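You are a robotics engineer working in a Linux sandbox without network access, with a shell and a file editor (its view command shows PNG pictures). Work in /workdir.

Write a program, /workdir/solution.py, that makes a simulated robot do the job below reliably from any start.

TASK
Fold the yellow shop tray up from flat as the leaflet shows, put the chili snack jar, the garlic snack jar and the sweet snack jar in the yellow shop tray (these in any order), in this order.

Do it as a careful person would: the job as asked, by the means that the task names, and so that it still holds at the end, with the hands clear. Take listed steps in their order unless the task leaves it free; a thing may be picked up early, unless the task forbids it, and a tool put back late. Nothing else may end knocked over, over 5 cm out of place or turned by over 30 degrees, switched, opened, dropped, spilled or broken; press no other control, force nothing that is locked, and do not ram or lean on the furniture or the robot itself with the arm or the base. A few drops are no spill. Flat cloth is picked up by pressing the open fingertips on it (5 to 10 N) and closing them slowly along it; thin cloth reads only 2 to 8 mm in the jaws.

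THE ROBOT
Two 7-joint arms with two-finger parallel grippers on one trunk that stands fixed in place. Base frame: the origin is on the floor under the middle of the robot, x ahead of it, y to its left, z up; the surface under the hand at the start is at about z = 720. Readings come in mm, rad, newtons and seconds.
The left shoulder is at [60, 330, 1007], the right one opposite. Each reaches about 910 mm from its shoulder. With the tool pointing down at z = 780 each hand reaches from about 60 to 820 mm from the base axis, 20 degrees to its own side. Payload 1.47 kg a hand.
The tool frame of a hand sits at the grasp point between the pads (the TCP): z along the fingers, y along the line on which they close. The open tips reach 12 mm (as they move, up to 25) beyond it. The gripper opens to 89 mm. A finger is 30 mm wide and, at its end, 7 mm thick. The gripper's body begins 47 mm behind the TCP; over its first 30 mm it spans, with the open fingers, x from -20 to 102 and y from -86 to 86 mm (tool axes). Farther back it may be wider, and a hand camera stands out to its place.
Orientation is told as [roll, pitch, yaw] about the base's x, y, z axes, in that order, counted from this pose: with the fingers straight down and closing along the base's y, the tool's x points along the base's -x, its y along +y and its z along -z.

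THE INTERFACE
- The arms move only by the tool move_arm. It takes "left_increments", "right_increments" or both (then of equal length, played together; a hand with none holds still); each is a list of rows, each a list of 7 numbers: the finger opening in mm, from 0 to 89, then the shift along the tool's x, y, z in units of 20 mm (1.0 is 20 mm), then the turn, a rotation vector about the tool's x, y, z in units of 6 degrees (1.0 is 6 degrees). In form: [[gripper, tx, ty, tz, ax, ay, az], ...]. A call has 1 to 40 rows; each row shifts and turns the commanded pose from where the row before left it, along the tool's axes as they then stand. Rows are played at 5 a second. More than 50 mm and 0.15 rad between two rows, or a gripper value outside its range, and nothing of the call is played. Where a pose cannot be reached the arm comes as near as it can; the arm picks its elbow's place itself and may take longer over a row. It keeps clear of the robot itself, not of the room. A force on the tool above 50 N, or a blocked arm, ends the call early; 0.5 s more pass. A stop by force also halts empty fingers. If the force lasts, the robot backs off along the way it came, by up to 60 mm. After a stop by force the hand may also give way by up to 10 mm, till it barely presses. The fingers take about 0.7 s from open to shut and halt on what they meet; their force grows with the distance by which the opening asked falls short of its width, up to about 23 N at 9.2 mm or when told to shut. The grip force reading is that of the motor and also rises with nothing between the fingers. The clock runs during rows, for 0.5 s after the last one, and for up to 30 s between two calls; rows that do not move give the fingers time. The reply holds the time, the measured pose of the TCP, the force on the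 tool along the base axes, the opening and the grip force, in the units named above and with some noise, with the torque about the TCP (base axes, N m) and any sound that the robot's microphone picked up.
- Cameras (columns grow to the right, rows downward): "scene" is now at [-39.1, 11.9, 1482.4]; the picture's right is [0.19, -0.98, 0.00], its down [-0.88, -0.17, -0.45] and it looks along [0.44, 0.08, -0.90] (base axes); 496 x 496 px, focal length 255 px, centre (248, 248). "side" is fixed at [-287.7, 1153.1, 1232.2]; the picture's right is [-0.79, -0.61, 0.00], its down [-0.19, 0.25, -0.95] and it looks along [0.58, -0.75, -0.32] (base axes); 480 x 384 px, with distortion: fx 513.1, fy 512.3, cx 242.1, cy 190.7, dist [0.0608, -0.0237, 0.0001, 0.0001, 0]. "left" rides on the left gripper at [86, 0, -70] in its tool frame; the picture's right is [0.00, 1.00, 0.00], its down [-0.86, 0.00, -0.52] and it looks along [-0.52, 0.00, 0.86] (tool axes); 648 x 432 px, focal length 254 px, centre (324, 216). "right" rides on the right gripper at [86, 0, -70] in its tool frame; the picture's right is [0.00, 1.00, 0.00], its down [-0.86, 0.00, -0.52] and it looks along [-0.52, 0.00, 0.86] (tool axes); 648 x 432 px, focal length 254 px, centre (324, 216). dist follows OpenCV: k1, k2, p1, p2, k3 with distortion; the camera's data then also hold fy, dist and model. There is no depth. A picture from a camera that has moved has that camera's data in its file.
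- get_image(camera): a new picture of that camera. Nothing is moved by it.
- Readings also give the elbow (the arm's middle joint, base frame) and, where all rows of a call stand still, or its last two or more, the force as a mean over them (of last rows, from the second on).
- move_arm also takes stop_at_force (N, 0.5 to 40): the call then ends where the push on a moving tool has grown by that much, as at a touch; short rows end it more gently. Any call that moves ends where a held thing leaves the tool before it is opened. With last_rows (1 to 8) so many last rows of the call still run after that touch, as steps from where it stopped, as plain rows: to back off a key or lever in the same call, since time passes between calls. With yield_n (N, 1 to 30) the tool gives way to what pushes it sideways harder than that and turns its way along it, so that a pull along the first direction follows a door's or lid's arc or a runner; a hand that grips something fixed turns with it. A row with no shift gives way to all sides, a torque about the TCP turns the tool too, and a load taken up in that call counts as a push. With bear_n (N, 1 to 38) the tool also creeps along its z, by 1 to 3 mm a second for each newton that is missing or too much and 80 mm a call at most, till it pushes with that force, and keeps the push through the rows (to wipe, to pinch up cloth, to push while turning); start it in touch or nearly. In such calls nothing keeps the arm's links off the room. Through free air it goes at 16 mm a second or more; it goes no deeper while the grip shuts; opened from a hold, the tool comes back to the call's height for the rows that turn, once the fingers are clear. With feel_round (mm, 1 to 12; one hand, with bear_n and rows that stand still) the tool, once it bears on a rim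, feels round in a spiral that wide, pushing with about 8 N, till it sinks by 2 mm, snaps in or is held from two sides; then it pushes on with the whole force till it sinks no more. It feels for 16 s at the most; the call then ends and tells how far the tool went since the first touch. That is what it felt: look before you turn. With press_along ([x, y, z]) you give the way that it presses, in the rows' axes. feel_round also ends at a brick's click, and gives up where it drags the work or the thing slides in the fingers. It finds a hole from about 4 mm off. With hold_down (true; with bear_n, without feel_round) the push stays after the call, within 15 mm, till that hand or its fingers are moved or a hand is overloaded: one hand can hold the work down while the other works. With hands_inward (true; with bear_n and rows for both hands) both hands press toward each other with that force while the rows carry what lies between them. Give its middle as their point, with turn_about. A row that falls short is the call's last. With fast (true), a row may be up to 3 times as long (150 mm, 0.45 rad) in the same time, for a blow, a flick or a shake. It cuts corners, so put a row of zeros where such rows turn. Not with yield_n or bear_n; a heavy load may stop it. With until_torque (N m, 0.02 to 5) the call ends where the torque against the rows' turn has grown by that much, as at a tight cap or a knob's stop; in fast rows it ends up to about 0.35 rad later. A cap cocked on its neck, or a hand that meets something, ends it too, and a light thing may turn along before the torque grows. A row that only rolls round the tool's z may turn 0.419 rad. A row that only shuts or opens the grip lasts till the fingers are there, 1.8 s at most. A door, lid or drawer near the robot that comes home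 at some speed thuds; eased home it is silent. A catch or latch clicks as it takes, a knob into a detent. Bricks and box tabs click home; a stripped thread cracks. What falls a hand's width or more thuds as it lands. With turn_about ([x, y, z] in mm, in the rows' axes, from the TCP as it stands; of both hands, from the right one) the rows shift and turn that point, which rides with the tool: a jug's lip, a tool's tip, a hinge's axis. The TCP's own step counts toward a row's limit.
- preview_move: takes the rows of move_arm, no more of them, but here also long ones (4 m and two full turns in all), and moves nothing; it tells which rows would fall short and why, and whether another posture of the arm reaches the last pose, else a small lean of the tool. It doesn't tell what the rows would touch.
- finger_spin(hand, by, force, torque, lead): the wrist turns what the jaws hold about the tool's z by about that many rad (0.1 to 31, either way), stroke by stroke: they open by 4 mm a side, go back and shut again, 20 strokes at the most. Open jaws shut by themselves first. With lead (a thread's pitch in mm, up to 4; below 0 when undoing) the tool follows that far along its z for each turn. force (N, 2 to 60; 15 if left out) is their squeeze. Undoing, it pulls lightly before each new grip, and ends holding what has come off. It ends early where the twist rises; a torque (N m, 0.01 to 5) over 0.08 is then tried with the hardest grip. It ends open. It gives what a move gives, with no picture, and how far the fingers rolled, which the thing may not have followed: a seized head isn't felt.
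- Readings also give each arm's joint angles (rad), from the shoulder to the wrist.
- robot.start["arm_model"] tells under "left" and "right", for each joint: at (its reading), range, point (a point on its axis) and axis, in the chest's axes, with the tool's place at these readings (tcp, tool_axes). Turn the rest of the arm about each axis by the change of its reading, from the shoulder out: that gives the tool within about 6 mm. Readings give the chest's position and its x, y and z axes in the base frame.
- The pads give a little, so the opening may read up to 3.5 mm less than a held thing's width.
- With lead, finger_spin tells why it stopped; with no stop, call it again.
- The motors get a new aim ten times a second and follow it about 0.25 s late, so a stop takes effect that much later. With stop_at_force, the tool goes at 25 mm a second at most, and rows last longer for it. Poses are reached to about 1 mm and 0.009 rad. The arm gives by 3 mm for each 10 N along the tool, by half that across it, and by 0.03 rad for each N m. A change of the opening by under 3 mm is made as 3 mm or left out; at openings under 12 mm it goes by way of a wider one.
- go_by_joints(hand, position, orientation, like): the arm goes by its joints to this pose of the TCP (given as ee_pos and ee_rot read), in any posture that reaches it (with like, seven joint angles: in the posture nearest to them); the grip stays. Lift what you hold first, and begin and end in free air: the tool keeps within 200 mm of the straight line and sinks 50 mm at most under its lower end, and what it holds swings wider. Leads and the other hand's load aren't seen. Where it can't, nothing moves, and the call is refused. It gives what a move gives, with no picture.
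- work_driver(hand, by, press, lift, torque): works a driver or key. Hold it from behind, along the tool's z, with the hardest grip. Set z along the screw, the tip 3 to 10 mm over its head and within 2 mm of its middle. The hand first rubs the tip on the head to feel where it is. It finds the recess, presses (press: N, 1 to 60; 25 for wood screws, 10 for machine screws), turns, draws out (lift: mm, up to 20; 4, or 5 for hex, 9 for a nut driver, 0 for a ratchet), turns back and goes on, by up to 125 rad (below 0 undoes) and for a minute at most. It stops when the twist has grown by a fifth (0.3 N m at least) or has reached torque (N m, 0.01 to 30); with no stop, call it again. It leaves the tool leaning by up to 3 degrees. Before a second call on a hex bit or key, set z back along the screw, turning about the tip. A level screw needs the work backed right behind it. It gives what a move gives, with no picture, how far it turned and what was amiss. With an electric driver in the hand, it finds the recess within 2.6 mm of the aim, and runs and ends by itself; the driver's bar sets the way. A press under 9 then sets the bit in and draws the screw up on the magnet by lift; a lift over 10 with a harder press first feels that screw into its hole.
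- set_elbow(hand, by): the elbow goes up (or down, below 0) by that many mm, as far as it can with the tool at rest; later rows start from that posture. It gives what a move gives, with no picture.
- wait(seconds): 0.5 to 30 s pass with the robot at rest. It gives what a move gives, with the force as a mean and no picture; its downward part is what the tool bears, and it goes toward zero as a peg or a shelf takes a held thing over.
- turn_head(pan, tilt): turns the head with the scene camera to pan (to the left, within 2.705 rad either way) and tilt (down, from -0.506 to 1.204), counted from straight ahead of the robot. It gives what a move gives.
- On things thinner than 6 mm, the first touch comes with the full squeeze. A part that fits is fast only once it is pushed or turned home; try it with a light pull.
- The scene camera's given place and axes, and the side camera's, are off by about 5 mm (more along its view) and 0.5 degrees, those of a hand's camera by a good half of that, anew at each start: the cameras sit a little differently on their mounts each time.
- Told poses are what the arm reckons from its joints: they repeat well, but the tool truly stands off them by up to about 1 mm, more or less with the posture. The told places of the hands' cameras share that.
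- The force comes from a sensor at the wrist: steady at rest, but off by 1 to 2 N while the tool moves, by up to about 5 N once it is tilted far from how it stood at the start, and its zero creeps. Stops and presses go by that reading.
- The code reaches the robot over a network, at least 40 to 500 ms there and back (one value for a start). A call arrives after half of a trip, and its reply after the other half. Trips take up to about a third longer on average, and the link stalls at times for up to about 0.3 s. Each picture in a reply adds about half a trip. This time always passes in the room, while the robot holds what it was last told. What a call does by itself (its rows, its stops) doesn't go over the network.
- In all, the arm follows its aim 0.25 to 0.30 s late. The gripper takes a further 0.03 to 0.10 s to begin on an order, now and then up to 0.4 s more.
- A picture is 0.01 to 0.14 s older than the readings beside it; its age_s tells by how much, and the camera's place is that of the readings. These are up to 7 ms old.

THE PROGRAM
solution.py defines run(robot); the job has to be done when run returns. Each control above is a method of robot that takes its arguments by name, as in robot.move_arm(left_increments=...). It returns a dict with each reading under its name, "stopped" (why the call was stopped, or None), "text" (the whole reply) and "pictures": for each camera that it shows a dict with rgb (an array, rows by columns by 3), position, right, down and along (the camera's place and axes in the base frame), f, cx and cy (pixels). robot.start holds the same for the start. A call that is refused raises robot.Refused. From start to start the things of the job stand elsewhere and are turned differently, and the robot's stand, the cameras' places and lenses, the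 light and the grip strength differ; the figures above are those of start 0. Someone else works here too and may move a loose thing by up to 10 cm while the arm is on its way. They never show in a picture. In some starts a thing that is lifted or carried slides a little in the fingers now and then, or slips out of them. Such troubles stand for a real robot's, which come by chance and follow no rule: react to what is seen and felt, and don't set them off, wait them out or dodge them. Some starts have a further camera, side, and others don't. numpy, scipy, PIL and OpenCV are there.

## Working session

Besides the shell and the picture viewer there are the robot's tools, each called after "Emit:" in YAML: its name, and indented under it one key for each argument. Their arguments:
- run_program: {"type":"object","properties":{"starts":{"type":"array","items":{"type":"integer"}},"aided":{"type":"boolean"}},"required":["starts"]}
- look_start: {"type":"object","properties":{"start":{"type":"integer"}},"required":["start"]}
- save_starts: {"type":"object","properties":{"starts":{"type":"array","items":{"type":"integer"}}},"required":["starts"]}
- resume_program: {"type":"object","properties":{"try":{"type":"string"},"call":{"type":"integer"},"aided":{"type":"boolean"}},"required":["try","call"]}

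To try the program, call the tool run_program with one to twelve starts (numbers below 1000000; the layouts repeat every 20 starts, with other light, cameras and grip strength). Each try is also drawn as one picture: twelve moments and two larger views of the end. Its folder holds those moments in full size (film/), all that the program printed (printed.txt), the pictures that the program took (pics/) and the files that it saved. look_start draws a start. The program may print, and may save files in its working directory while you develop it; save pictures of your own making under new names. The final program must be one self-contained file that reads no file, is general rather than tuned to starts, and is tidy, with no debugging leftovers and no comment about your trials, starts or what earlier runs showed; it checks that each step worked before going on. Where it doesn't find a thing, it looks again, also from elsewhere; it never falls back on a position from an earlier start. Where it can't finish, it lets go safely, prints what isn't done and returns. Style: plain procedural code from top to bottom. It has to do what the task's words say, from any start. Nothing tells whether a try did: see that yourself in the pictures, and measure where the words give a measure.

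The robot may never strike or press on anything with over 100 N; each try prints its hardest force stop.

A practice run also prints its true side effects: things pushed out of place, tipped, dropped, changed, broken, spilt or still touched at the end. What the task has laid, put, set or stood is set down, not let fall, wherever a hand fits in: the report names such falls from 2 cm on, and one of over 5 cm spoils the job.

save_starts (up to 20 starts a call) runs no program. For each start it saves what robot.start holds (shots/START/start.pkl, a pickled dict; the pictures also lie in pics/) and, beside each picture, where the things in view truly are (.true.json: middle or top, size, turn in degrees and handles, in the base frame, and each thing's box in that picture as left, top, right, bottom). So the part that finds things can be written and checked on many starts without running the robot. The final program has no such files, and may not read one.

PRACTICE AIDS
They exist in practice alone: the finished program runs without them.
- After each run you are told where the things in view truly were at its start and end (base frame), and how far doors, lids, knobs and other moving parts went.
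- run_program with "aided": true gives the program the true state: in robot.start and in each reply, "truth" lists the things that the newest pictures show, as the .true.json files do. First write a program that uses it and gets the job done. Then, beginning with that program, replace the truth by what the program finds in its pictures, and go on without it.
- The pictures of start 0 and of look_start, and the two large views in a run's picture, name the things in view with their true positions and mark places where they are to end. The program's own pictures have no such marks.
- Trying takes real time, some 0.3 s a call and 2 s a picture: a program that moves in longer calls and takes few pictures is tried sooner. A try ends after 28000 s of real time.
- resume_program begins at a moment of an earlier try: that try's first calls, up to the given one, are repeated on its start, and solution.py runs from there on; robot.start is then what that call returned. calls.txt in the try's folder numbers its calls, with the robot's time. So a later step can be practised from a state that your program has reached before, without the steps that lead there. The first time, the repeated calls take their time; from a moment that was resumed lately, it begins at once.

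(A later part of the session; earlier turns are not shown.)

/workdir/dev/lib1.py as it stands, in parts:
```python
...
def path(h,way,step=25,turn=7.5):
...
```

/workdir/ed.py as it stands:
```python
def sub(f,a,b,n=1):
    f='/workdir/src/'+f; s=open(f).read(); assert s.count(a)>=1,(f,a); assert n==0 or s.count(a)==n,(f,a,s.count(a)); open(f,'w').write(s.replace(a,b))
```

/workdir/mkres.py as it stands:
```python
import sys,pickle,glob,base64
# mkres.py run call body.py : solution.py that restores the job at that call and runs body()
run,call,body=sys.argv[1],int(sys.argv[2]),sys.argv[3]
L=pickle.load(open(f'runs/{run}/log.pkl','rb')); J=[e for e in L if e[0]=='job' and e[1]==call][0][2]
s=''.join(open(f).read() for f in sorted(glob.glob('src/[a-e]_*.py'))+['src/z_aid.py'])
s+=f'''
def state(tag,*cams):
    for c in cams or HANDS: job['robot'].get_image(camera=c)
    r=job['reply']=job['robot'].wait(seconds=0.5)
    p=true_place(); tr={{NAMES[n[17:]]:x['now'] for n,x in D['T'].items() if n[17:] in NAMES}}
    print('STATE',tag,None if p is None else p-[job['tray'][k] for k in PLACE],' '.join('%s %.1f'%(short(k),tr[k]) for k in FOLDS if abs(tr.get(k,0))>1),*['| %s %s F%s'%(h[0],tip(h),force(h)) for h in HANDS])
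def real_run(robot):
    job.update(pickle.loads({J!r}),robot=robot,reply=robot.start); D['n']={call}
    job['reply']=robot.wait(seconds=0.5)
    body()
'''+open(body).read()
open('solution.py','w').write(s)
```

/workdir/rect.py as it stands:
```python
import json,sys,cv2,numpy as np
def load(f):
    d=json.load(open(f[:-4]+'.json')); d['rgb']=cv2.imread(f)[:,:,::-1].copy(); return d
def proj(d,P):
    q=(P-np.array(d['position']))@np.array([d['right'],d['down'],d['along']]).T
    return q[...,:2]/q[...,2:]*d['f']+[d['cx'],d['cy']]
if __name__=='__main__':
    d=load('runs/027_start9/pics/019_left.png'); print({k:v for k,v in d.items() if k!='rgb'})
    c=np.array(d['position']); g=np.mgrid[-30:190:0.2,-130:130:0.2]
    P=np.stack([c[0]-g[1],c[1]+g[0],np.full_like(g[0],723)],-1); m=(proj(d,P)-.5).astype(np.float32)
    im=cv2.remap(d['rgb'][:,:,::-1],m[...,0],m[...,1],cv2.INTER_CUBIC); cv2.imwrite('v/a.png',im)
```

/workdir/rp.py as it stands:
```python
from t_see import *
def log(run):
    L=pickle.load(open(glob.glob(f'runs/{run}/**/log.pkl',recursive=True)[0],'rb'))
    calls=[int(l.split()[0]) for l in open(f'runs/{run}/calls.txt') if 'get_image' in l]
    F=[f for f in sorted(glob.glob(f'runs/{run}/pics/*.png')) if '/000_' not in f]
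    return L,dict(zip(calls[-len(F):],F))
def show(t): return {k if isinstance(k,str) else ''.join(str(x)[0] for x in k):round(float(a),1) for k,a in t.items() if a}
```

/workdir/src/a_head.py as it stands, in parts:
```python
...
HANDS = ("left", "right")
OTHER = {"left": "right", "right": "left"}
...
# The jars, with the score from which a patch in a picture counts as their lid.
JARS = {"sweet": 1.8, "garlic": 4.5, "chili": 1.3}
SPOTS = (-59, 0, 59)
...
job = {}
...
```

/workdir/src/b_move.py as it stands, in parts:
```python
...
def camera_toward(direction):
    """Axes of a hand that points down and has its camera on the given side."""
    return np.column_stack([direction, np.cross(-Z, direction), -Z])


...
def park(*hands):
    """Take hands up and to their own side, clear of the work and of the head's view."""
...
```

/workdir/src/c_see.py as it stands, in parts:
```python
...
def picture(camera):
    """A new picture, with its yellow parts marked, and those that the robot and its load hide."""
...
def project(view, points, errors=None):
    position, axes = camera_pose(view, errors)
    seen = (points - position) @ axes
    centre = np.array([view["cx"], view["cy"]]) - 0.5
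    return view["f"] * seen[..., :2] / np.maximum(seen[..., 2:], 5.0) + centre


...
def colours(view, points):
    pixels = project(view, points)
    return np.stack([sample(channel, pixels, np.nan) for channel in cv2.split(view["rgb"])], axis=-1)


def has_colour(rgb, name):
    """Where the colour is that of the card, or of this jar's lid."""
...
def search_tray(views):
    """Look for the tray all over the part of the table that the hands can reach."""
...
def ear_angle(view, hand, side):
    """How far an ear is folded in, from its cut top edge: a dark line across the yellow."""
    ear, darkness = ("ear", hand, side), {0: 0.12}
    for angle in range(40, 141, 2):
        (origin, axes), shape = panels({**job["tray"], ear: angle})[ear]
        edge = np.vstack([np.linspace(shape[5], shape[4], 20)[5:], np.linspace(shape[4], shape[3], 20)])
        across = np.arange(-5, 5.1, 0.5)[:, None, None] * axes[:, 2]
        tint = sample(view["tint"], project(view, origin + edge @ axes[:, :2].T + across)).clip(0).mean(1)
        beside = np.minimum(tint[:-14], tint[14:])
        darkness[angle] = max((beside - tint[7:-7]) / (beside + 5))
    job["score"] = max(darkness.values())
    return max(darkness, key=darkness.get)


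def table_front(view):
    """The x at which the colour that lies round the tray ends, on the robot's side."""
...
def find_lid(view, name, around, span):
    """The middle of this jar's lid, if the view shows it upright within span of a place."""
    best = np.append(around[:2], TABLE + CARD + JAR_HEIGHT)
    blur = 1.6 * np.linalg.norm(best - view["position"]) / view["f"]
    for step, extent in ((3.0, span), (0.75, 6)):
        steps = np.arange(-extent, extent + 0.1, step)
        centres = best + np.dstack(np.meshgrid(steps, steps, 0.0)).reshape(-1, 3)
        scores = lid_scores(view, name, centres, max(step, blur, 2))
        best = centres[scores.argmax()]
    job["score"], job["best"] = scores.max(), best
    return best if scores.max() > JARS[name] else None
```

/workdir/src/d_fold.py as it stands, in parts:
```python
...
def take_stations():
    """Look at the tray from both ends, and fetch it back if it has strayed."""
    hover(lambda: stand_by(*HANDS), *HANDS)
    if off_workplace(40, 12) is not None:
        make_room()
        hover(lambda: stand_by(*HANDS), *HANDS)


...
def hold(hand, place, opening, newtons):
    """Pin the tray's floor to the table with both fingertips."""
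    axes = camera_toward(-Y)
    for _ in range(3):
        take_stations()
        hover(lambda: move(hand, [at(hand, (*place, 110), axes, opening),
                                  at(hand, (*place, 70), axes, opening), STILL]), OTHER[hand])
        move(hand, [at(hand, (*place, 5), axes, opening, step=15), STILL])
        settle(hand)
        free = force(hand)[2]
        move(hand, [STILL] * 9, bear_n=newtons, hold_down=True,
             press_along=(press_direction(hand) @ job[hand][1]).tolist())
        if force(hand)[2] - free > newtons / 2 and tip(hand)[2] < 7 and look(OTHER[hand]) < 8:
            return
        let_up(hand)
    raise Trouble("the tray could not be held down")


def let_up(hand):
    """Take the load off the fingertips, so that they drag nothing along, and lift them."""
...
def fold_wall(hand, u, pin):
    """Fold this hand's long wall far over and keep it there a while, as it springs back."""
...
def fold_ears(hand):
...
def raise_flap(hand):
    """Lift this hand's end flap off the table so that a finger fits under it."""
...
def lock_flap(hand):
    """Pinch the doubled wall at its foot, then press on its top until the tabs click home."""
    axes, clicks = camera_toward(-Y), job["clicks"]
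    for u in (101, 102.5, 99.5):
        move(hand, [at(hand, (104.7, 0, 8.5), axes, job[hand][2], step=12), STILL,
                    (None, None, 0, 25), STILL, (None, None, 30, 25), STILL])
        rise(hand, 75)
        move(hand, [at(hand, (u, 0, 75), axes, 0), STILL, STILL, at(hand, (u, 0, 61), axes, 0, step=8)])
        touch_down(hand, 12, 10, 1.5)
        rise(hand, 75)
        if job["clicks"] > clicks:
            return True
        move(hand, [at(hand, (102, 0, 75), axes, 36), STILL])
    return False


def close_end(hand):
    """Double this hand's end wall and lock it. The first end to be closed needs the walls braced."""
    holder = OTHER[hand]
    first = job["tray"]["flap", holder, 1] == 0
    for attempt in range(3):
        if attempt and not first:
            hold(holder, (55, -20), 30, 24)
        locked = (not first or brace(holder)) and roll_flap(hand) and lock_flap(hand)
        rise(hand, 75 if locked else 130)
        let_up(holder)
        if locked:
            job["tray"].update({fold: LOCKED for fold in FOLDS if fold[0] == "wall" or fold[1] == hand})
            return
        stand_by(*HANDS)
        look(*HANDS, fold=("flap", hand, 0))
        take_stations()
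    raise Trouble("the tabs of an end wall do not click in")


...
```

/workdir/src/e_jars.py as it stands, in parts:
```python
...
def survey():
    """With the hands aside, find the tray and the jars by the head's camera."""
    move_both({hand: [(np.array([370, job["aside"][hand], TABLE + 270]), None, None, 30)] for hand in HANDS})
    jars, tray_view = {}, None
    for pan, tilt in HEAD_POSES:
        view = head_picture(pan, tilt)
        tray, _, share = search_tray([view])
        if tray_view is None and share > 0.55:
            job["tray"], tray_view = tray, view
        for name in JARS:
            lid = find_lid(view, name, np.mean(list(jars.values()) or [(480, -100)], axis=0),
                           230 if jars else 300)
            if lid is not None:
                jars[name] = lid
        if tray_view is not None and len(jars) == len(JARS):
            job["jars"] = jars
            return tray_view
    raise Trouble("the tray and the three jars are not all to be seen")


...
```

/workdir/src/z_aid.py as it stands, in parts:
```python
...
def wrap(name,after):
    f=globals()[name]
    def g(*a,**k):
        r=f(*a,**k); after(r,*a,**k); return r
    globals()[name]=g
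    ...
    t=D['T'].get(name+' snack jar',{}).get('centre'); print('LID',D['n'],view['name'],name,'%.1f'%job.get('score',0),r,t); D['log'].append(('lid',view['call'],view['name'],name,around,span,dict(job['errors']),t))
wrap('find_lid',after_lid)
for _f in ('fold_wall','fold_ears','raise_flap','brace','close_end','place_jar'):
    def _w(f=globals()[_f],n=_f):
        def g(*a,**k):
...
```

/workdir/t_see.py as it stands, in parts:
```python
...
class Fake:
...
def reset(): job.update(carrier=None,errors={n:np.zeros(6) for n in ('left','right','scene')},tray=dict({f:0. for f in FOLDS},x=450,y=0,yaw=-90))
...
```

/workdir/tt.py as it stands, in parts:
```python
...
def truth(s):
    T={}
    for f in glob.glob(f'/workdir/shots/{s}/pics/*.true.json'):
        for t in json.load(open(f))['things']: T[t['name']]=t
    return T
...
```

```bash
cd /workdir && cat t_lid2.py; cat mos.py; cat ed.py; ls shots | tr '\n' ' '; nproc
```

```text
from rp import *
import os
from multiprocessing import Pool
def items():
    I=[]
    for r in sorted(os.listdir('runs')):
        if r<'039' or not glob.glob(f'runs/{r}/log.pkl'): continue
        L,m=log(r)
        for e in L:
            if e[0]=='lid' and e[7] is not None and e[7][2]>752: I.append((m[e[1]],e[3],e[6],e[7],f'{r}:{e[1]}'))
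    return I
def one(it):
    f,name,err,t,tag=it; reset(); job['errors']=err; v=view_of(f); head=v['name']=='scene'
    c=np.array([t[0]+1.7,t[1]-1.3,790.]); span=300 if head else 130
    r=find_lid(v,name,c,span); s=job['score']; b=job['best']; d=np.linalg.norm(b[:2]-t[:2])
    import t_see; real=t_see.lid_scores
    t_see.lid_scores=lambda view,name,centres,margin: real(view,name,centres,margin)*(np.linalg.norm(centres[:,:2]-t[:2],axis=1)>25)
    find_lid(v,name,c,span); t_see.lid_scores=real
    return ('head' if head else 'hand',name,tag,s,d,job['score'],job['best'][:2].round().tolist())
if __name__=='__main__':
    R=Pool(4).map(one,items())
    for cam in ('hand','head'):
        for n in JARS:
            A=[r for r in R if r[:2]==(cam,n)]; ok=[r for r in A if r[4]<(6 if cam=='hand' else 22)]
            print(cam,n,len(A),'true',np.percentile([r[3] for r in ok],[0,10,50]),'err',np.percentile([r[4] for r in ok],[50,100]),'false',np.percentile([r[5] for r in A],[50,90,100]))
            print('    low',[(r[2],round(r[3],1)) for r in sorted(ok,key=lambda r:r[3])[:2]],'hi',[(r[2],round(r[5],1),r[6]) for r in sorted(A,key=lambda r:-r[5])[:2]],'wrong',[(r[2],round(r[3],1),round(r[4])) for r in A if r not in ok][:6])
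import sys,cv2,numpy as np,glob
# mos.py out cols scale files...
out,cols,sc=sys.argv[1],int(sys.argv[2]),float(sys.argv[3]); fs=sys.argv[4:]
ims=[]
for f in fs:
    im=cv2.resize(cv2.imread(f),None,fx=sc,fy=sc,interpolation=cv2.INTER_CUBIC if sc>1 else cv2.INTER_AREA); cv2.putText(im,f.split('/')[-1][:-4],(3,14),0,.5,(255,255,0),1); ims.append(im)
H=max(i.shape[0] for i in ims);W=max(i.shape[1] for i in ims)
rows=(len(ims)+cols-1)//cols; M=np.zeros((rows*H,cols*W,3),np.uint8)
for k,i in enumerate(ims): M[k//cols*H:k//cols*H+i.shape[0],k%cols*W:k%cols*W+i.shape[1]]=i
cv2.imwrite(out,M)
def sub(f,a,b,n=1):
    f='/workdir/src/'+f; s=open(f).read(); assert s.count(a)>=1,(f,a); assert n==0 or s.count(a)==n,(f,a,s.count(a)); open(f,'w').write(s.replace(a,b))
0 1 10 1000 1001 1002 1003 1004 1005 1006 1007 1008 1009 1010 1011 1012 1013 1014 1015 1016 1017 1018 1019 11 12 13 14 15 16 17 18 19 2 2000 2001 2002 2003 2004 2005 2006 2007 2008 2009 2010 2011 2012 2013 2014 2015 2016 2017 2018 2019 3 4 5 6 7 8 9 2
```

```bash
cd /workdir && cat rp.py; sed -n 1,40p t_see.py | cut -c1-250; python3 - <<'E'
import cv2,glob,numpy as np
fs=sorted(glob.glob('shots/[12]0??/pics/000_scene.png'))
ims=[cv2.resize(cv2.imread(f)[60:340,60:440],(190,140),interpolation=cv2.INTER_AREA) for f in fs]
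for im,f in zip(ims,fs): cv2.putText(im,f.split('/')[1],(3,12),0,.4,(255,255,0),1)
cv2.imwrite('v/lights.png',np.vstack([np.hstack(ims[i:i+8]) for i in range(0,40,8)]))
E
```

```text
from t_see import *
def log(run):
    L=pickle.load(open(glob.glob(f'runs/{run}/**/log.pkl',recursive=True)[0],'rb'))
    calls=[int(l.split()[0]) for l in open(f'runs/{run}/calls.txt') if 'get_image' in l]
    F=[f for f in sorted(glob.glob(f'runs/{run}/pics/*.png')) if '/000_' not in f]
    return L,dict(zip(calls[-len(F):],F))
def show(t): return {k if isinstance(k,str) else ''.join(str(x)[0] for x in k):round(float(a),1) for k,a in t.items() if a}
import time,pickle,json,sys,glob
for f in ('a_head','b_move','c_see'): exec(open(f'/workdir/src/{f}.py').read())
from tt import truth
from rect import load
np.set_printoptions(precision=2,suppress=True,linewidth=200)
class Fake:
    def __init__(s,p): s.p=p
    def get_image(s,camera): return {'pictures':s.p}
def view_of(f):
    n=f.split('_')[-1][:-4]; d=load(f); d['position']=np.array(d['position']); job['robot']=Fake({n:d}); return picture(n)
def reset(): job.update(carrier=None,errors={n:np.zeros(6) for n in ('left','right','scene')},tray=dict({f:0. for f in FOLDS},x=450,y=0,yaw=-90))
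def draw(view,tray,errors,out):
    im=np.uint8(view['rgb'][:,:,::-1]).copy(); im=cv2.resize(im,None,fx=2,fy=2)
    parts=panels(tray); m,n=outline(view,parts,errors); p=m@corner_pixels(view,parts,errors); o,h=edges_near(view,p,n,3)
    for q,a,b in zip(p,o,h): cv2.circle(im,tuple(np.int32(q*2+1)),2,(255,128,0) if b else (255,0,255) if np.isnan(a) else (0,255,0) if abs(a)<1 else (255,255,255),-1)
    cv2.imwrite(out,im)
if __name__=='__main__':
  for s in range(20):
    reset(); d=pickle.load(open(f'shots/{s}/start.pkl','rb')); job['robot']=Fake(d['pictures']); t0=time.time()
    v=picture('scene'); tray,err,q=search_tray([v]); t=truth(s)['yellow shop tray']
    print(s,np.array([tray['x'],tray['y'],tray['yaw']])-[*t['centre'][:2],t['yaw']],'%.2f'%q,'%.1fs'%(time.time()-t0),end=' | '); t0=time.time()
    V=[v,picture('left'),picture('right')]; tray,err,q=fit(V,tray,['scene','left','right'])
    print(np.array([tray['x'],tray['y'],tray['yaw']])-[*t['centre'][:2],t['yaw']],'%.2f'%q,'%.1fs'%(time.time()-t0),err['left'])
    if s==9: draw(V[1],tray,err,'v/a.png')
```

View /workdir/v/lights.png

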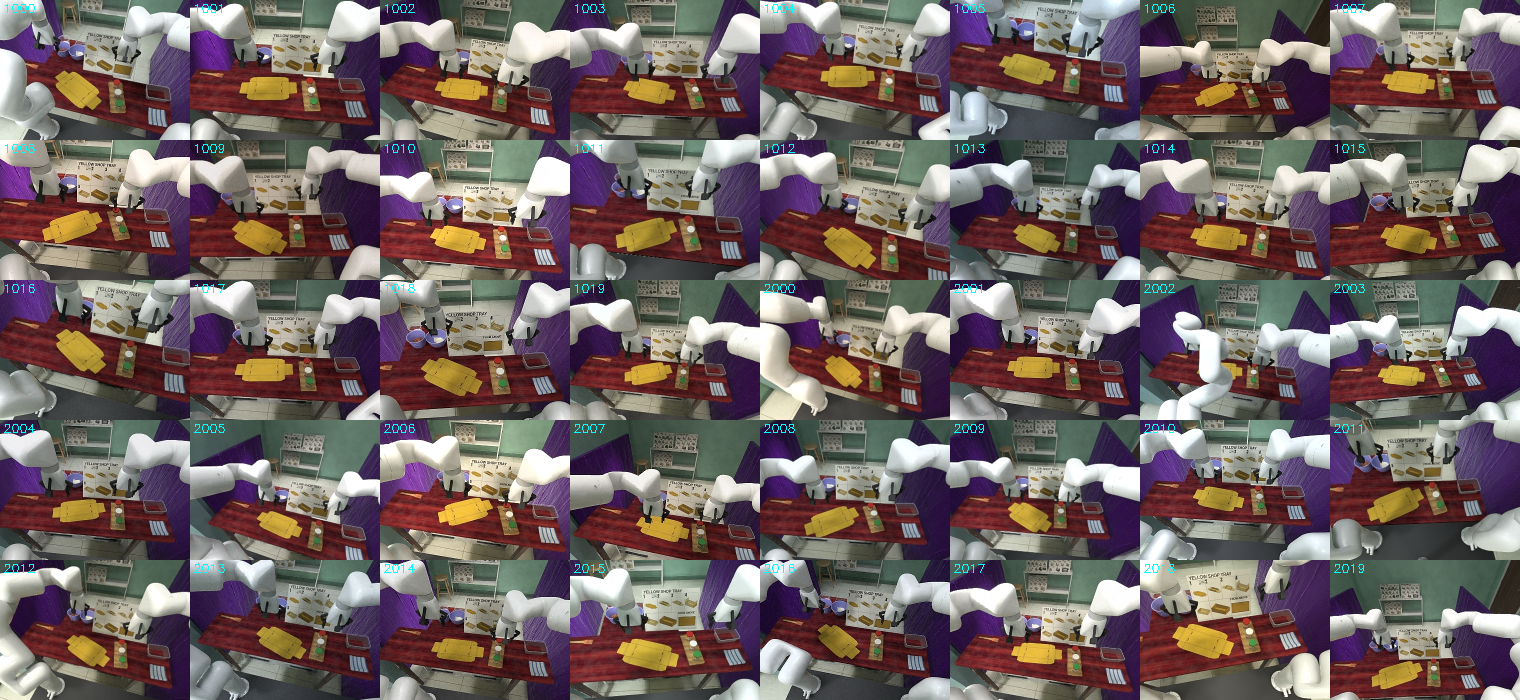

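```bash
cd /workdir && cat tt.py && cat > t_many.py <<'E'
from t_see import *
from multiprocessing import Pool
def one(s):
    reset(); d=pickle.load(open(f'shots/{s}/start.pkl','rb')); job['robot']=Fake(d['pictures'])
    v=picture('scene'); tray,err,q=search_tray([v]); T=truth(s); t=T['yellow shop tray']; job['tray']=tray
    o='%d f%.0f q%.2f e%.0f front %.0f |'%(s,v['f'],q,np.hypot(tray['x']-t['centre'][0],tray['y']-t['centre'][1]),table_front(v)); jars={}
    for name in JARS:
        lid=find_lid(v,name,np.mean(list(jars.values()) or [(480,-100)],axis=0),230 if jars else 300)
        c=T.get(name+' snack jar',{}).get('centre',[0,0]); e=np.linalg.norm(job['best'][:2]-c[:2])
        if lid is not None: jars[name]=lid
        o+=' %.1f/%.0f%s'%(job['score'],e,'!MISS' if lid is None else '!WRONG' if e>22 else '')
    return o+' | '+' '.join('%.1f'%x for x in d['left_joint angles'][:5])+' | '+' '.join('%.1f'%x for x in d['right_joint angles'][:5])
if __name__=='__main__':
    for o in Pool(2).map(one,[*range(1000,1020),*range(2000,2020)]): print(o)
E
python3 t_many.py
```

```text
import json,glob,pickle
import numpy as np
def truth(s):
    T={}
    for f in glob.glob(f'/workdir/shots/{s}/pics/*.true.json'):
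        for t in json.load(open(f))['things']: T[t['name']]=t
    return T
if __name__=='__main__':
  acc={}
  for s in range(20):
    T=truth(s); d=pickle.load(open(f'shots/{s}/start.pkl','rb'))
    t=T['yellow shop tray']; b=T.get('jar board',{})
    if s>9: print(s,t['centre'],t['size'],t['yaw'],'|',b.get('centre'),b.get('yaw'), [ (T[n].get('centre'),T[n].get('yaw')) for n in T if 'leaf' in n], T.get('wide bowl',{}).get('centre'))
    a=np.radians(t['yaw']); R=np.array([[np.cos(a),-np.sin(a),0],[np.sin(a),np.cos(a),0],[0,0,1]]); c=np.array(t['centre'])
    for n,u in T.items():
        if 'yellow' in n:
            for k in ('centre','pivot','top','handles'):
                if k in u: acc.setdefault((n,k),[]).append((np.array(u[k]).reshape(-1)[:3]-c)@R)
            if 'axis' in u: acc.setdefault((n,'axis'),[]).append(np.array(u['axis'])@R)
            if 'now' in u: acc.setdefault((n,'now'),[]).append([u['now']]+u['shut_open'])
  for k in sorted(acc): print(k[0][17:],k[1],len(acc[k]),np.round(np.mean(acc[k],0),1),np.round(np.std(acc[k],0).max(),1))
  names=set()
  for s in range(20): names|=set(truth(s))
  print(names)
1000 f228 q0.93 e6 front 222 | 3.9/9 10.7/9 4.4/9 | -1.2 -0.3 0.8 2.1 0.2 | 0.1 0.4 0.6 1.6 -0.2
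1001 f237 q0.83 e11 front 266 | 4.4/4 12.5/6 3.9/5 | 1.4 -0.5 -1.0 2.2 -0.4 | 1.4 -0.4 -0.9 2.1 -0.3
1002 f235 q0.88 e11 front 362 | 3.2/15 10.8/11 2.8/20 | 1.0 -0.4 -0.7 2.2 -0.3 | 0.6 -0.1 0.1 1.9 0.0
1003 f223 q0.94 e19 front 307 | 3.7/14 15.2/8 3.7/12 | 0.7 -0.2 -0.2 2.1 -0.0 | 1.3 -0.7 -0.8 2.2 -0.5
1004 f228 q0.78 e15 front 321 | 3.0/7 12.0/5 4.8/6 | 1.6 -0.4 -1.2 2.1 -0.5 | -0.9 0.7 1.5 1.8 -0.7
1005 f236 q0.85 e9 front 266 | 2.5/4 9.9/7 4.5/4 | 1.2 -0.6 -0.9 2.2 -0.5 | 0.7 -0.2 0.0 2.0 0.0
1006 f188 q0.95 e9 front 328 | 3.4/8 13.4/14 3.1/12 | 0.3 -0.0 0.1 2.1 0.0 | 1.4 -0.4 -0.9 2.2 -0.3
1007 f235 q0.91 e11 front 367 | 2.2/5 10.5/6 3.0/7 | 0.7 -0.2 -0.2 2.1 -0.1 | -0.4 0.4 0.8 1.7 -0.3
1008 f248 q0.91 e5 front 316 | 4.4/5 14.6/2 0.8/18!MISS | 1.0 -0.6 -0.6 2.2 -0.3 | 0.5 -0.1 0.0 2.1 0.0
1009 f245 q0.91 e5 front 322 | 2.7/2 12.2/8 3.6/5 | 1.3 -0.4 -0.8 2.2 -0.3 | -0.3 0.5 0.8 1.5 -0.4
1010 f238 q0.90 e12 front 305 | 4.6/14 12.4/11 4.9/13 | 1.4 -0.5 -1.1 2.2 -0.5 | 1.4 -0.5 -0.8 2.1 -0.4
1011 f231 q0.76 e16 front 173 | 4.3/12 12.3/17 4.1/14 | 1.2 -0.5 -0.7 2.2 -0.3 | 0.6 -0.1 -0.1 2.0 -0.0
1012 f248 q0.91 e14 front 263 | 4.1/11 12.6/8 4.1/9 | 1.3 -0.5 -1.0 2.1 -0.4 | 0.4 -0.0 0.1 1.9 0.0
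1013 f208 q0.93 e9 front 324 | 2.7/8 13.6/13 4.0/11 | 0.7 -0.3 -0.2 2.1 -0.1 | -0.4 0.5 0.8 1.5 -0.4
1014 f241 q0.89 e12 front 316 | 3.7/10 11.0/8 4.1/10 | 1.4 -0.7 -0.8 2.2 -0.5 | -0.2 0.3 0.8 1.8 -0.2
1015 f228 q0.89 e3 front 269 | 3.5/5 13.3/4 3.6/5 | 0.5 0.0 0.1 1.9 -0.0 | 1.3 -0.7 -0.8 2.2 -0.5
1016 f257 q0.86 e10 front 255 | 3.0/12 9.5/9 4.1/14 | 0.6 -0.4 -0.3 2.2 -0.1 | 0.5 -0.1 0.1 1.9 0.0
1017 f248 q0.83 e10 front 313 | 3.9/8 11.4/6 4.1/9 | 0.7 -0.3 -0.2 2.1 -0.1 | -0.9 0.7 1.5 1.8 -0.7
1018 f258 q0.93 e2 front 220 | 5.5/7 11.9/7 4.4/6 | 0.0 0.3 0.4 1.6 -0.1 | 1.4 -0.5 -1.2 2.2 -0.5
1019 f204 q0.95 e9 front 317 | 2.2/9 11.5/8 3.8/10 | 0.9 -0.5 -0.5 2.1 -0.2 | 0.5 -0.1 0.1 2.0 0.0
2000 f185 q0.96 e16 front 212 | 3.1/18 12.1/14 3.6/16 | 0.1 0.0 -0.2 2.0 0.0 | 0.4 0.1 0.2 1.9 -0.0
2001 f221 q0.88 e7 front 264 | 4.4/7 11.7/8 4.8/10 | 0.6 -0.4 -0.3 2.2 -0.1 | 1.4 -0.4 -0.9 2.1 -0.3
2002 f201 q0.73 e9 front 103 | 2.9/9 10.4/8 2.1/15 | 1.1 1.1 -1.9 2.0 1.0 | 0.5 0.0 0.1 2.0 -0.0
2003 f198 q0.93 e2 front 318 | 3.9/6 13.2/3 3.2/3 | 0.5 -0.1 0.0 2.0 0.0 | 1.3 -0.7 -0.8 2.2 -0.5
2004 f224 q0.94 e8 front 314 | 3.8/9 11.1/4 4.6/9 | 1.2 -0.6 -0.7 2.2 -0.4 | 0.7 -0.1 -0.2 2.0 -0.0
2005 f200 q0.93 e12 front 263 | 3.7/7 12.2/5 4.3/7 | 0.5 -0.4 -0.3 2.2 -0.1 | -0.4 0.2 0.8 1.9 -0.1
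2006 f239 q0.90 e3 front 322 | 4.5/4 16.0/7 0.8/284!MISS | 0.7 -0.3 -0.3 2.2 -0.1 | 1.5 -0.3 -0.9 2.1 -0.3
2007 f243 q0.91 e14 front 366 | 4.1/7 10.4/8 3.9/10 | 0.7 -0.3 -0.3 2.2 -0.1 | 0.0 0.1 0.4 1.9 -0.0
2008 f224 q0.88 e6 front 334 | 2.8/12 11.8/19 3.5/15 | 1.5 -0.5 -1.2 2.2 -0.5 | 1.0 -0.2 -0.5 2.0 -0.1
2009 f203 q0.95 e7 front 321 | 2.1/5 12.1/4 2.9/8 | 1.4 -0.4 -1.1 2.2 -0.4 | 0.5 -0.0 0.1 2.1 0.0
2010 f215 q0.93 e9 front 320 | 4.6/10 8.2/14 4.9/11 | 1.8 -0.6 -1.3 2.1 -0.6 | 0.1 0.1 0.3 2.0 -0.0
2011 f213 q0.84 e0 front 175 | 3.4/7 11.8/5 3.6/5 | 1.2 -0.5 -0.9 2.1 -0.4 | 0.7 -0.1 -0.2 2.0 -0.0
2012 f198 q0.95 e10 front 270 | 3.5/2 11.7/8 4.0/5 | 2.1 -0.6 -1.7 1.7 -0.6 | 0.5 -0.1 0.0 2.0 0.0
2013 f220 q0.91 e16 front 313 | 4.0/8 9.7/2 5.4/7 | 1.7 -0.4 -1.3 2.1 -0.4 | 0.3 -0.0 0.1 2.0 0.0
2014 f225 q0.92 e5 front 324 | 3.2/8 10.6/14 4.1/9 | 1.4 -0.7 -0.9 2.1 -0.6 | 0.5 -0.0 0.1 2.1 0.0
2015 f250 q0.80 e4 front 271 | 3.5/4 13.1/3 3.4/3 | 0.6 -0.1 -0.0 2.1 -0.0 | 1.2 -0.7 -1.0 2.3 -0.6
2016 f213 q0.94 e14 front 268 | 4.1/8 9.1/6 4.3/10 | -1.5 1.1 1.9 2.0 -1.0 | 0.0 0.1 0.4 1.9 -0.1
2017 f219 q0.91 e13 front 322 | 3.1/8 12.4/15 4.7/12 | 0.6 -0.5 -0.3 2.3 -0.1 | 1.5 -0.3 -0.9 2.0 -0.2
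2018 f243 q0.87 e12 front 212 | 3.7/13 14.5/8 4.0/11 | 0.7 -0.2 -0.2 2.2 -0.0 | 1.2 -0.5 -1.0 2.1 -0.4
2019 f208 q0.91 e8 front 317 | 3.3/7 12.2/8 5.0/7 | -0.5 0.3 0.7 1.7 -0.2 | -0.4 0.4 0.8 1.6 -0.3
```

```bash
cd /workdir && cat > /tmp/c.py <<'E'
import sys; sys.path.insert(0,'/workdir')
from t_see import *
ims=[]
for s in (1008,2006,1010,2009,1007,1019):
    reset(); d=pickle.load(open(f'shots/{s}/start.pkl','rb')); job['robot']=Fake(d['pictures']); v=picture('scene'); T=truth(s)
    g=project(v,np.array(T['garlic snack jar']['centre'])+[0,0,33]).astype(int)
    ims.append(cv2.resize(d['pictures']['scene']['rgb'][g[1]-40:g[1]+45,g[0]-25:g[0]+25,::-1],None,fx=5,fy=5,interpolation=cv2.INTER_CUBIC))
    lid=find_lid(v,'garlic',np.array(T['garlic snack jar']['centre']),40); off=lid-np.array(T['garlic snack jar']['centre'])
    c=np.array(T['chili snack jar']['centre'])+off
    reds=v['rgb'][has_colour(v['rgb'],'chili')]
    print(s,'chili',colours(v,c[None]),'table',np.median(reds,0),'warm',np.log(colours(v,c[None])+10)@(1,1,-2)-np.median(np.log(reds+10)@(1,1,-2)),'garlic',colours(v,lid[None]),'sweet',colours(v,(np.array(T['sweet snack jar']['centre'])+off)[None]))
cv2.imwrite('v/a.png',np.hstack(ims))
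E
python3 /tmp/c.py
```

```text
1008 chili [[80.9  31.28 25.42]] table [94.65 31.19 32.05] warm [0.21] garlic [[218.73 207.11 187.29]] sweet [[ 52.44 109.29  53.53]]
2006 chili [[92.89 35.62 27.94]] table [109.04  36.75  36.28] warm [0.25] garlic [[242.34 232.78 206.08]] sweet [[ 55.14 116.23  54.95]]
1010 chili [[218.41  60.24  50.19]] table [112.66  39.15  40.75] warm [0.65] garlic [[253.13 252.94 248.72]] sweet [[ 81.98 170.77  86.73]]
2009 chili [[157.84  44.68  37.73]] table [93.45 33.46 36.93] warm [0.69] garlic [[196.54 199.86 189.85]] sweet [[ 51.71 118.02  61.63]]
1007 chili [[146.68  41.66  31.94]] table [90.31 31.06 32.42] warm [0.7] garlic [[198.74 196.77 178.15]] sweet [[ 54.38 126.03  62.  ]]
1019 chili [[142.47  44.4   35.59]] table [92.34 31.38 32.07] warm [0.51] garlic [[202.05 196.73 177.53]] sweet [[ 49.47 108.82  52.57]]
```

View /workdir/v/a.png

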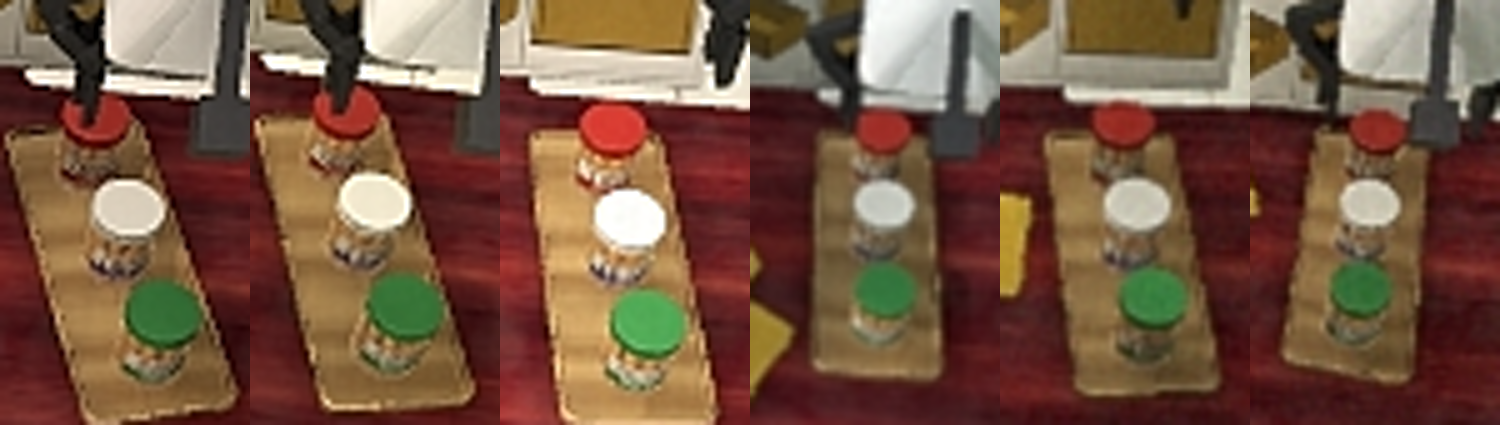

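```bash
cd /workdir && sed -i "s/r<'039'/r<'044'/; s/Pool(4)/Pool(2)/" t_lid2.py && timeout 560 python3 t_lid2.py
```

```text
hand sweet 40 true [3.78 4.51 5.95] err [1.45 4.52] false [0.14 0.18 0.29]
    low [('045_start35:226', np.float32(3.8)), ('045_start31:227', np.float32(4.0))] hi [('044_start24:228', np.float32(0.3), [401.0, -142.0]), ('044_start23:230', np.float32(0.2), [404.0, -232.0])] wrong []
hand garlic 42 true [ 8.14  9.59 11.9 ] err [1.06 2.77] false [1.18 1.86 2.43]
    low [('045_start22:260', np.float32(8.1)), ('044_start20:237', np.float32(8.2))] hi [('046_start36:259', np.float32(2.4), [571.0, -126.0]), ('047_start33:256', np.float32(2.1), [637.0, -122.0])] wrong [('046_start37:262', np.float32(0.4), 10)]
hand chili 43 true [1.89 4.37 5.22] err [0.99 2.69] false [0.26 0.33 0.4 ]
    low [('045_start22:298', np.float32(1.9)), ('045_start35:262', np.float32(3.7))] hi [('045_start22:281', np.float32(0.4), [574.0, 9.0]), ('045_start22:284', np.float32(0.4), [579.0, 4.0])] wrong [('046_start33:280', np.float32(0.1), 101), ('047_start33:284', np.float32(0.2), 91)]
head sweet 58 true [2.27 2.57 3.83] err [ 4.78 18.61] false [0.5  0.71 1.28]
    low [('046_start30:4', np.float32(2.3)), ('046_start30:240', np.float32(2.3))] hi [('045_start22:4', np.float32(1.3), [463.0, -43.0]), ('044_start20:274', np.float32(0.9), [354.0, 345.0])] wrong []
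head garlic 59 true [ 9.38 10.76 12.51] err [ 2.51 16.46] false [3.69 5.71 7.36]
    low [('046_start37:268', np.float32(9.4)), ('047_start33:230', np.float32(9.5))] hi [('046_start33:320', np.float32(7.4), [267.0, 457.0]), ('044_start24:280', np.float32(6.6), [264.0, 461.0])] wrong []
head chili 60 true [2.78 3.48 4.66] err [ 4.37 20.36] false [0.84 1.18 3.91]
    low [('045_start31:293', np.float32(2.8)), ('046_start36:307', np.float32(2.8))] hi [('045_start22:4', np.float32(3.9), [638.0, -30.0]), ('046_start33:4', np.float32(2.1), [453.0, -35.0])] wrong []
```

```bash
cd /workdir && python3 - <<'E'
from ed import sub
sub('a_head.py','"sweet": 1.8','"sweet": 1.4')
sub('e_jars.py','''for hand in HANDS})
    jars, tray_view = {}, None''','''for hand in HANDS})
    park(*HANDS)
    jars, tray_view = {}, None''')
sub('d_fold.py','''    axes, clicks = camera_toward(-Y), job["clicks"]
''','''    axes = camera_toward(-Y)
''')
sub('d_fold.py','''        if job["clicks"] > clicks:
''','''        if job["clicks"]:
''')
sub('d_fold.py','''    holder = OTHER[hand]
    first =''','''    holder, job["clicks"] = OTHER[hand], 0
    first =''')
sub('c_see.py','''    job["score"] = max(darkness.values())
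''','')
sub('c_see.py','''    job["score"], job["best"] = scores.max(), best
''','')
sub('z_aid.py','''wrap('find_lid',after_lid)
''','''wrap('find_lid',after_lid)
wrap('lid_scores',lambda r,*a:job.update(score=r.max()))
''')
E
cat > dev/redrag.py <<'E'
def shove(dx,dy,dyaw):
    job['tray']={**job['tray'],'x':job['tray']['x']+dx,'y':job['tray']['y']+dy,'yaw':job['tray']['yaw']+dyaw}; print('SHOVE',dx,dy,dyaw)
def body():
    w=job['workplace']
    job['workplace']=(w[0]+20,w[1]+50,w[2]); shove(40,-70,10)
    fold_wall("right", 60, (25, -36))
    job['workplace']=w; shove(-30,80,-8)
    fold_ears("left")
    let_up("right")
    shove(70,30,0)
    fold_ears("right")
    raise_flap("right")
    let_up("left")
    shove(20,-50,6)
    close_end("right")
    job['workplace']=(w[0]+20,w[1]+50,w[2]); shove(0,60,0)
    hold("right", (55, -20), 30, 24)
    raise_flap("left")
    close_end("left")
    job['workplace']=w; shove(50,-60,-10)
    take_stations()
    print('Done')
E
python3 mkres.py 046_start36 78 dev/redrag.py
```

```text
(no output)
```

Emit:
resume_program:
  try: "046_start36"
  call: 78
  aided: true

```text
start 36: the program ran to its end; ended at 662 s after 284 calls; force stops 0; side effects: none; picture: runs/050_start36/film.png
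truly, at the start (base frame, mm): yellow shop tray middle [472.0, 258.0, 721.0], turned -122.0 degrees; chili snack jar middle [562.0, -80.0, 758.0], turned -89.0 degrees; yellow shop tray inside top [475.0, 256.0, 723.0], turned -122.0 degrees; garlic snack jar middle [474.0, -82.0, 758.0], turned -89.0 degrees; sweet snack jar middle [386.0, -84.0, 758.0], turned -89.0 degrees; yellow shop tray left outer wall middle [544.0, 373.0, 721.0], turned to 0.0 degrees (shut 90.0, open 0.0); yellow shop tray left front ear middle [472.0, 412.0, 721.0], turned to -0.0 degrees (shut 90.0, open 0.0); yellow shop tray left wall top middle [560.0, 398.0, 721.0], turned to -0.0 degrees (shut 90.0, open 0.0); yellow shop tray front wall middle [402.0, 303.0, 721.0], turned to -0.0 degrees (shut 90.0, open 0.0); yellow shop tray left inner wall middle [576.0, 423.0, 721.0], turned to -0.0 degrees (shut 90.0, open 0.0); yellow shop tray left back ear middle [610.0, 324.0, 721.0], turned to 0.0 degrees (shut 90.0, open 0.0); yellow shop tray back wall middle [542.0, 214.0, 721.0], turned to -0.0 degrees (shut 90.0, open 0.0); yellow shop tray right front ear middle [334.0, 193.0, 721.0], turned to 0.0 degrees (shut 90.0, open 0.0); yellow shop tray right outer wall middle [400.0, 144.0, 721.0], turned to 0.0 degrees (shut 90.0, open 0.0); jar board middle [474.0, -82.0, 726.0], turned -89.0 degrees; yellow shop tray right back ear middle [472.0, 105.0, 721.0], turned to -0.0 degrees (shut 90.0, open 0.0)
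truly, at the end (base frame, mm): yellow shop tray middle [407.0, 260.0, 721.0], turned -87.0 degrees; chili snack jar middle [562.0, -80.0, 758.0], turned -89.0 degrees; yellow shop tray inside top [411.0, 261.0, 723.0], turned -87.0 degrees; garlic snack jar middle [474.0, -82.0, 758.0], turned -89.0 degrees; sweet snack jar middle [386.0, -84.0, 758.0], turned -89.0 degrees; yellow shop tray left wall top middle [402.0, 365.0, 775.0], turned to 80.8 degrees (shut 90.0, open 0.0); yellow shop tray right wall top middle [412.0, 155.0, 775.0], turned to 83.0 degrees (shut 90.0, open 0.0); yellow shop tray left back ear middle [434.0, 367.0, 747.0], turned to 89.5 degrees (shut 90.0, open 0.0); yellow shop tray left outer wall middle [402.0, 369.0, 748.0], turned to 89.5 degrees (shut 90.0, open 0.0); yellow shop tray left inner wall middle [402.0, 362.0, 750.0], turned to 98.4 degrees (shut 90.0, open 0.0); yellow shop tray right front ear middle [380.0, 154.0, 747.0], turned to 89.5 degrees (shut 90.0, open 0.0); yellow shop tray right outer wall middle [412.0, 152.0, 748.0], turned to 89.5 degrees (shut 90.0, open 0.0); yellow shop tray right inner wall middle [411.0, 159.0, 749.0], turned to 96.1 degrees (shut 90.0, open 0.0); yellow shop tray left front ear middle [370.0, 364.0, 747.0], turned to 89.5 degrees (shut 90.0, open 0.0); yellow shop tray right back ear middle [444.0, 157.0, 747.0], turned to 89.5 degrees (shut 90.0, open 0.0); yellow shop tray back wall middle [464.0, 263.0, 748.0], turned to 89.4 degrees (shut 90.0, open 0.0)
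truly, parts that move: yellow shop tray left outer wall turns from 90 (shut) to 0 (open) degrees: 0 at the start, 0 to 90.5 on the way, 89.5 at the end; yellow shop tray left front ear turns from 90 (shut) to 0 (open) degrees: -0 at the start, -2.7 to 164.3 on the way, 89.5 at the end; yellow shop tray left wall top turns from 90 (shut) to 0 (open) degrees: -0 at the start, -0 to 99.2 on the way, 80.8 at the end; yellow shop tray front wall turns from 90 (shut) to 0 (open) degrees: -0 at the start, -0 to 135.8 on the way, 89.4 at the end; yellow shop tray left inner wall turns from 90 (shut) to 0 (open) degrees: -0 at the start, -0 to 100.5 on the way, 98.4 at the end; yellow shop tray left back ear turns from 90 (shut) to 0 (open) degrees: 0 at the start, -2.3 to 161.8 on the way, 89.5 at the end; yellow shop tray back wall turns from 90 (shut) to 0 (open) degrees: -0 at the start, -0 to 135.6 on the way, 89.4 at the end; yellow shop tray right front ear turns from 90 (shut) to 0 (open) degrees: 0 at the start, -2.7 to 163.6 on the way, 89.5 at the end
Done
END 362 661.7 2
```

```bash
cd /workdir && grep -E '^(FIT|SHOVE|STEP|TROUBLE|NOTE|Done)' runs/048_start36/trace.txt | sed 's/real_run>//; s/body>//; s/>after_fit//; s/take_stations/ts/; s/hover>look/hl/' | cut -c1-150 | head -120
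```

```text
grep: runs/048_start36/trace.txt: No such file or directory
```

```bash
cd /workdir && ls runs | tail -5; grep -c 'park(\*HANDS)' src/e_jars.py; sed -n 1,10p src/e_jars.py; grep -n clicks src/*.py | cut -c1-150; grep -c lid_scores src/z_aid.py; grep -E '^(FIT|SHOVE|STEP|TROUBLE|Done)' runs/050_start36/trace.txt | sed 's/real_run>//; s/body>//; s/>after_fit//; s/take_stations/ts/; s/hover>look/hl/; s/ eL.*//' | cut -c1-130 | head -100
```

```text
046_start36
046_start37
046_start39
047_start33
050_start36
3
# ---------------------------------------------------------------- the jars

def survey():
    """With the hands aside, find the tray and the jars by the head's camera."""
    move_both({hand: [(np.array([370, job["aside"][hand], TABLE + 270]), None, None, 30)] for hand in HANDS})
    park(*HANDS)
    jars, tray_view = {}, None
    for pan, tilt in HEAD_POSES:
        view = head_picture(pan, tilt)
        tray, _, share = search_tray([view])
src/b_move.py:124:        job["clicks"] += " ".join(re.findall(r"heard:.*", reply["text"])).count("click")
src/d_fold.py:292:        if job["clicks"]:
src/d_fold.py:300:    holder, job["clicks"] = OTHER[hand], 0
src/e_jars.py:204:    job.update(robot=robot, start=robot.start, reply=robot.start, clicks=0, carrier=None,
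src/z_aid.py:73:        pickle.dump(D['log'],open('log.pkl','wb')); print('END',D['n'],D['t'],job['clicks']); sys.stdout.close(); sys.stdout=out
1
SHOVE 40 -70 10
STEP 79 144.7 fold_wall ('right', 60, (25, -36))
FIT 84 fold_wall>hold>ts>hl lr 0.13 [430.3 208.4 -73.3] err [ 24.1 -49.3  13.6] wL 80/80
FIT 87 fold_wall>hold>ts>hl>search_tray lrs 0.75 [406.2 256.8 -86.9] err [ 0.  -0.9 -0.1] wL 79/80
FIT 92 fold_wall>hold>ts>hl lr 0.68 [406.4 256.4 -87.1] err [ 0.2 -1.3 -0.3] wL 80/80
FIT 99 fold_wall>hold>ts>make_room>hl l 0.88 [405.3 257.  -87. ] err [-0.9 -0.6 -0.3] wL 79/80
FIT 107 fold_wall>hold>ts>make_room>hl l 0.87 [432.1 303.7 -87.7] err [-0.7 -0.1 -0.4] wL 79/80
FIT 114 fold_wall>hold>ts>hl lr 0.68 [432.9 302.9 -87.7] err [ 0.  -1.  -0.3] wL 80/80
FIT 116 fold_wall>hold>hl r 0.67 [433.  302.3 -87.7] err [ 0.2 -1.5 -0.4] wL 80/80
FIT 119 fold_wall>hold>look r 0.68 [432.5 302.4 -87.7] err [-0.5 -1.4 -0.3] wL 80/80
FIT 137 fold_wall>look lr 0.78 [434.6 302.6 -86.8] err [-0.  -0.3 -0.2] wL 80/80 wR 81
SHOVE -30 80 -8
STEP 137 244.2 fold_ears ('left',)
FIT 142 fold_ears>hold>ts>hl lr 0.05 [419.6 399.2 -88.3] err [-15.   96.2  -1.7] wL 71/80 wR 92/81
FIT 145 fold_ears>hold>ts>hl>search_tray lrs 0.74 [433.3 302.5 -86.9] err [-1.3 -0.5 -0.3] wL 79/80 wR 80/81
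FIT 150 fold_ears>hold>ts>hl lr 0.80 [434.5 302.7 -86.8] err [-0.1 -0.2 -0.2] wL 79/80 wR 81
FIT 157 fold_ears>hold>ts>make_room>hl l 0.90 [434.  301.9 -86.8] err [-0.6 -1.1 -0.2] wL 79/80 wR 83/81
FIT 165 fold_ears>hold>ts>make_room>hl l 0.93 [403.3 255.7 -87.6] err [ 0.1 -0.5 -0.2] wL 79/80 wR 83/80
FIT 172 fold_ears>hold>ts>hl lr 0.79 [403.  255.6 -87.7] err [-0.1 -0.5 -0.4] wL 80/80 wR 82
FIT 174 fold_ears>hold>hl l 0.75 [403.1 256.5 -87.6] err [-0.1  0.3 -0.3] wL 74/80 wR 82/80
FIT 177 fold_ears>hold>look l 0.79 [403.1 256.6 -87.6] err [-0.1  0.4 -0.2] wL 72/80 wR 82/80
FIT 184 fold_ears>look l 0.82 [403.9 256.1 -87.4] err [ 0.7 -0.3  0. ] wL 73/77 wR 77/77
SHOVE 70 30 0
STEP 188 334.6 fold_ears ('right',)
FIT 193 fold_ears>hold>ts>hl lr 0.02 [470.5 289.4 -88. ] err [67.1 32.8 -0.5] wL 73/77 wR 77/77
FIT 196 fold_ears>hold>ts>hl>search_tray lrs 0.78 [400.2 257.1 -87.6] err [-3.2  0.5 -0.1] wL 76/77 wR 78/77
FIT 201 fold_ears>hold>ts>hl lr 0.75 [403.2 256.  -87.7] err [-0.2 -0.6 -0.1] wL 77 wR 80/77
FIT 203 fold_ears>hold>hl r 0.80 [403.1 255.2 -87.6] err [-0.3 -1.4 -0. ] wL 77/77 wR 72/77
FIT 206 fold_ears>hold>look r 0.77 [403.1 255.1 -87.6] err [-0.3 -1.5 -0. ] wL 77/77 wR 72/77
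FIT 213 fold_ears>look r 0.87 [403.4 256.1 -87.6] err [-0.2 -0.5  0. ] wL 77/77 wR 73/78
STEP 213 385.3 raise_flap ('right',)
FIT 223 raise_flap>look r 0.66 [401.4 255.7 -87.2] err [-2.2 -0.9  0.4] wL 74/77 wR 74/78
SHOVE 20 -50 6
STEP 227 420.7 close_end ('right',)
STEP 227 420.7 brace ('left',)
FIT 233 close_end>brace>hl lr 0.41 [404.  247.2 -87.4] err [ 0.8 -9.6 -0. ] wL 77/77 wR 75/78
FIT 236 close_end>brace>hl>search_tray lrs 0.75 [402.7 256.9 -87.6] err [-0.5  0.1 -0.3] wL 75/77 wR 73/78
FIT 239 close_end>brace>hl lr 0.77 [403.3 256.5 -87.7] err [ 0.1 -0.3 -0.4] wL 76/77 wR 78/78
SHOVE 0 60 0
FIT 264 hold>ts>hl lr 0.11 [400.8 313.3 -87.8] err [-2.6 56.  -0.2] wL 90 wR 90/88
FIT 267 hold>ts>hl>search_tray lrs 0.93 [401.9 257.7 -87.8] err [-1.5  0.3 -0.2] wL 90 wR 90/88
FIT 272 hold>ts>hl lr 0.89 [403.2 257.2 -87.8] err [-0.2 -0.2 -0.2] wL 90/88 wR 90
FIT 279 hold>ts>make_room>hl l 0.91 [403.4 257.3 -87.8] err [ 0.  -0.1 -0.2] wL 90/88 wR 90/88
FIT 288 hold>ts>make_room>hl l 0.90 [434.6 310.7 -87.6] err [ 0.4 -0.1 -0.2] wL 90/88 wR 90/88
FIT 295 hold>ts>hl lr 0.91 [434.4 310.4 -87.6] err [ 0.3 -0.5 -0.2] wL 90/88 wR 90
FIT 297 hold>hl l 0.88 [434.1 310.8 -87.7] err [-0.1  0.  -0.3] wL 90/88 wR 90/88
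FIT 300 hold>look l 0.83 [434.3 310.8 -87.7] err [ 0.1  0.  -0.3] wL 90/88 wR 90/88
STEP 300 543.8 raise_flap ('left',)
FIT 310 raise_flap>look l 0.80 [433.8 310.3 -88.1] err [-0.8 -0.1 -0.5] wL 90/88 wR 90/88
STEP 310 571.6 close_end ('left',)
SHOVE 50 -60 -10
FIT 332 ts>hl lr 0.01 [ 502.4  259.7 -103.8] err [ 68.  -50.4 -16.3] wL 90/89 wR 90
FIT 335 ts>hl>search_tray lrs 0.94 [433.3 308.4 -87.5] err [-1.  -1.8  0. ] wL 90/89 wR 90
FIT 340 ts>hl lr 0.89 [434.3 309.8 -87.8] err [-0.1 -0.3 -0.3] wL 90/89 wR 90
FIT 347 ts>make_room>hl l 0.88 [434.  310.  -87.6] err [-0.4 -0.2  0. ] wL 90/89 wR 90/89
FIT 355 ts>make_room>hl l 0.90 [406.6 260.  -87.6] err [-0.2 -0.4 -0.2] wL 90/89 wR 90/89
FIT 362 ts>hl lr 0.88 [406.5 260.2 -87.8] err [-0.4 -0.1 -0.4] wL 90/89 wR 90
Done
```

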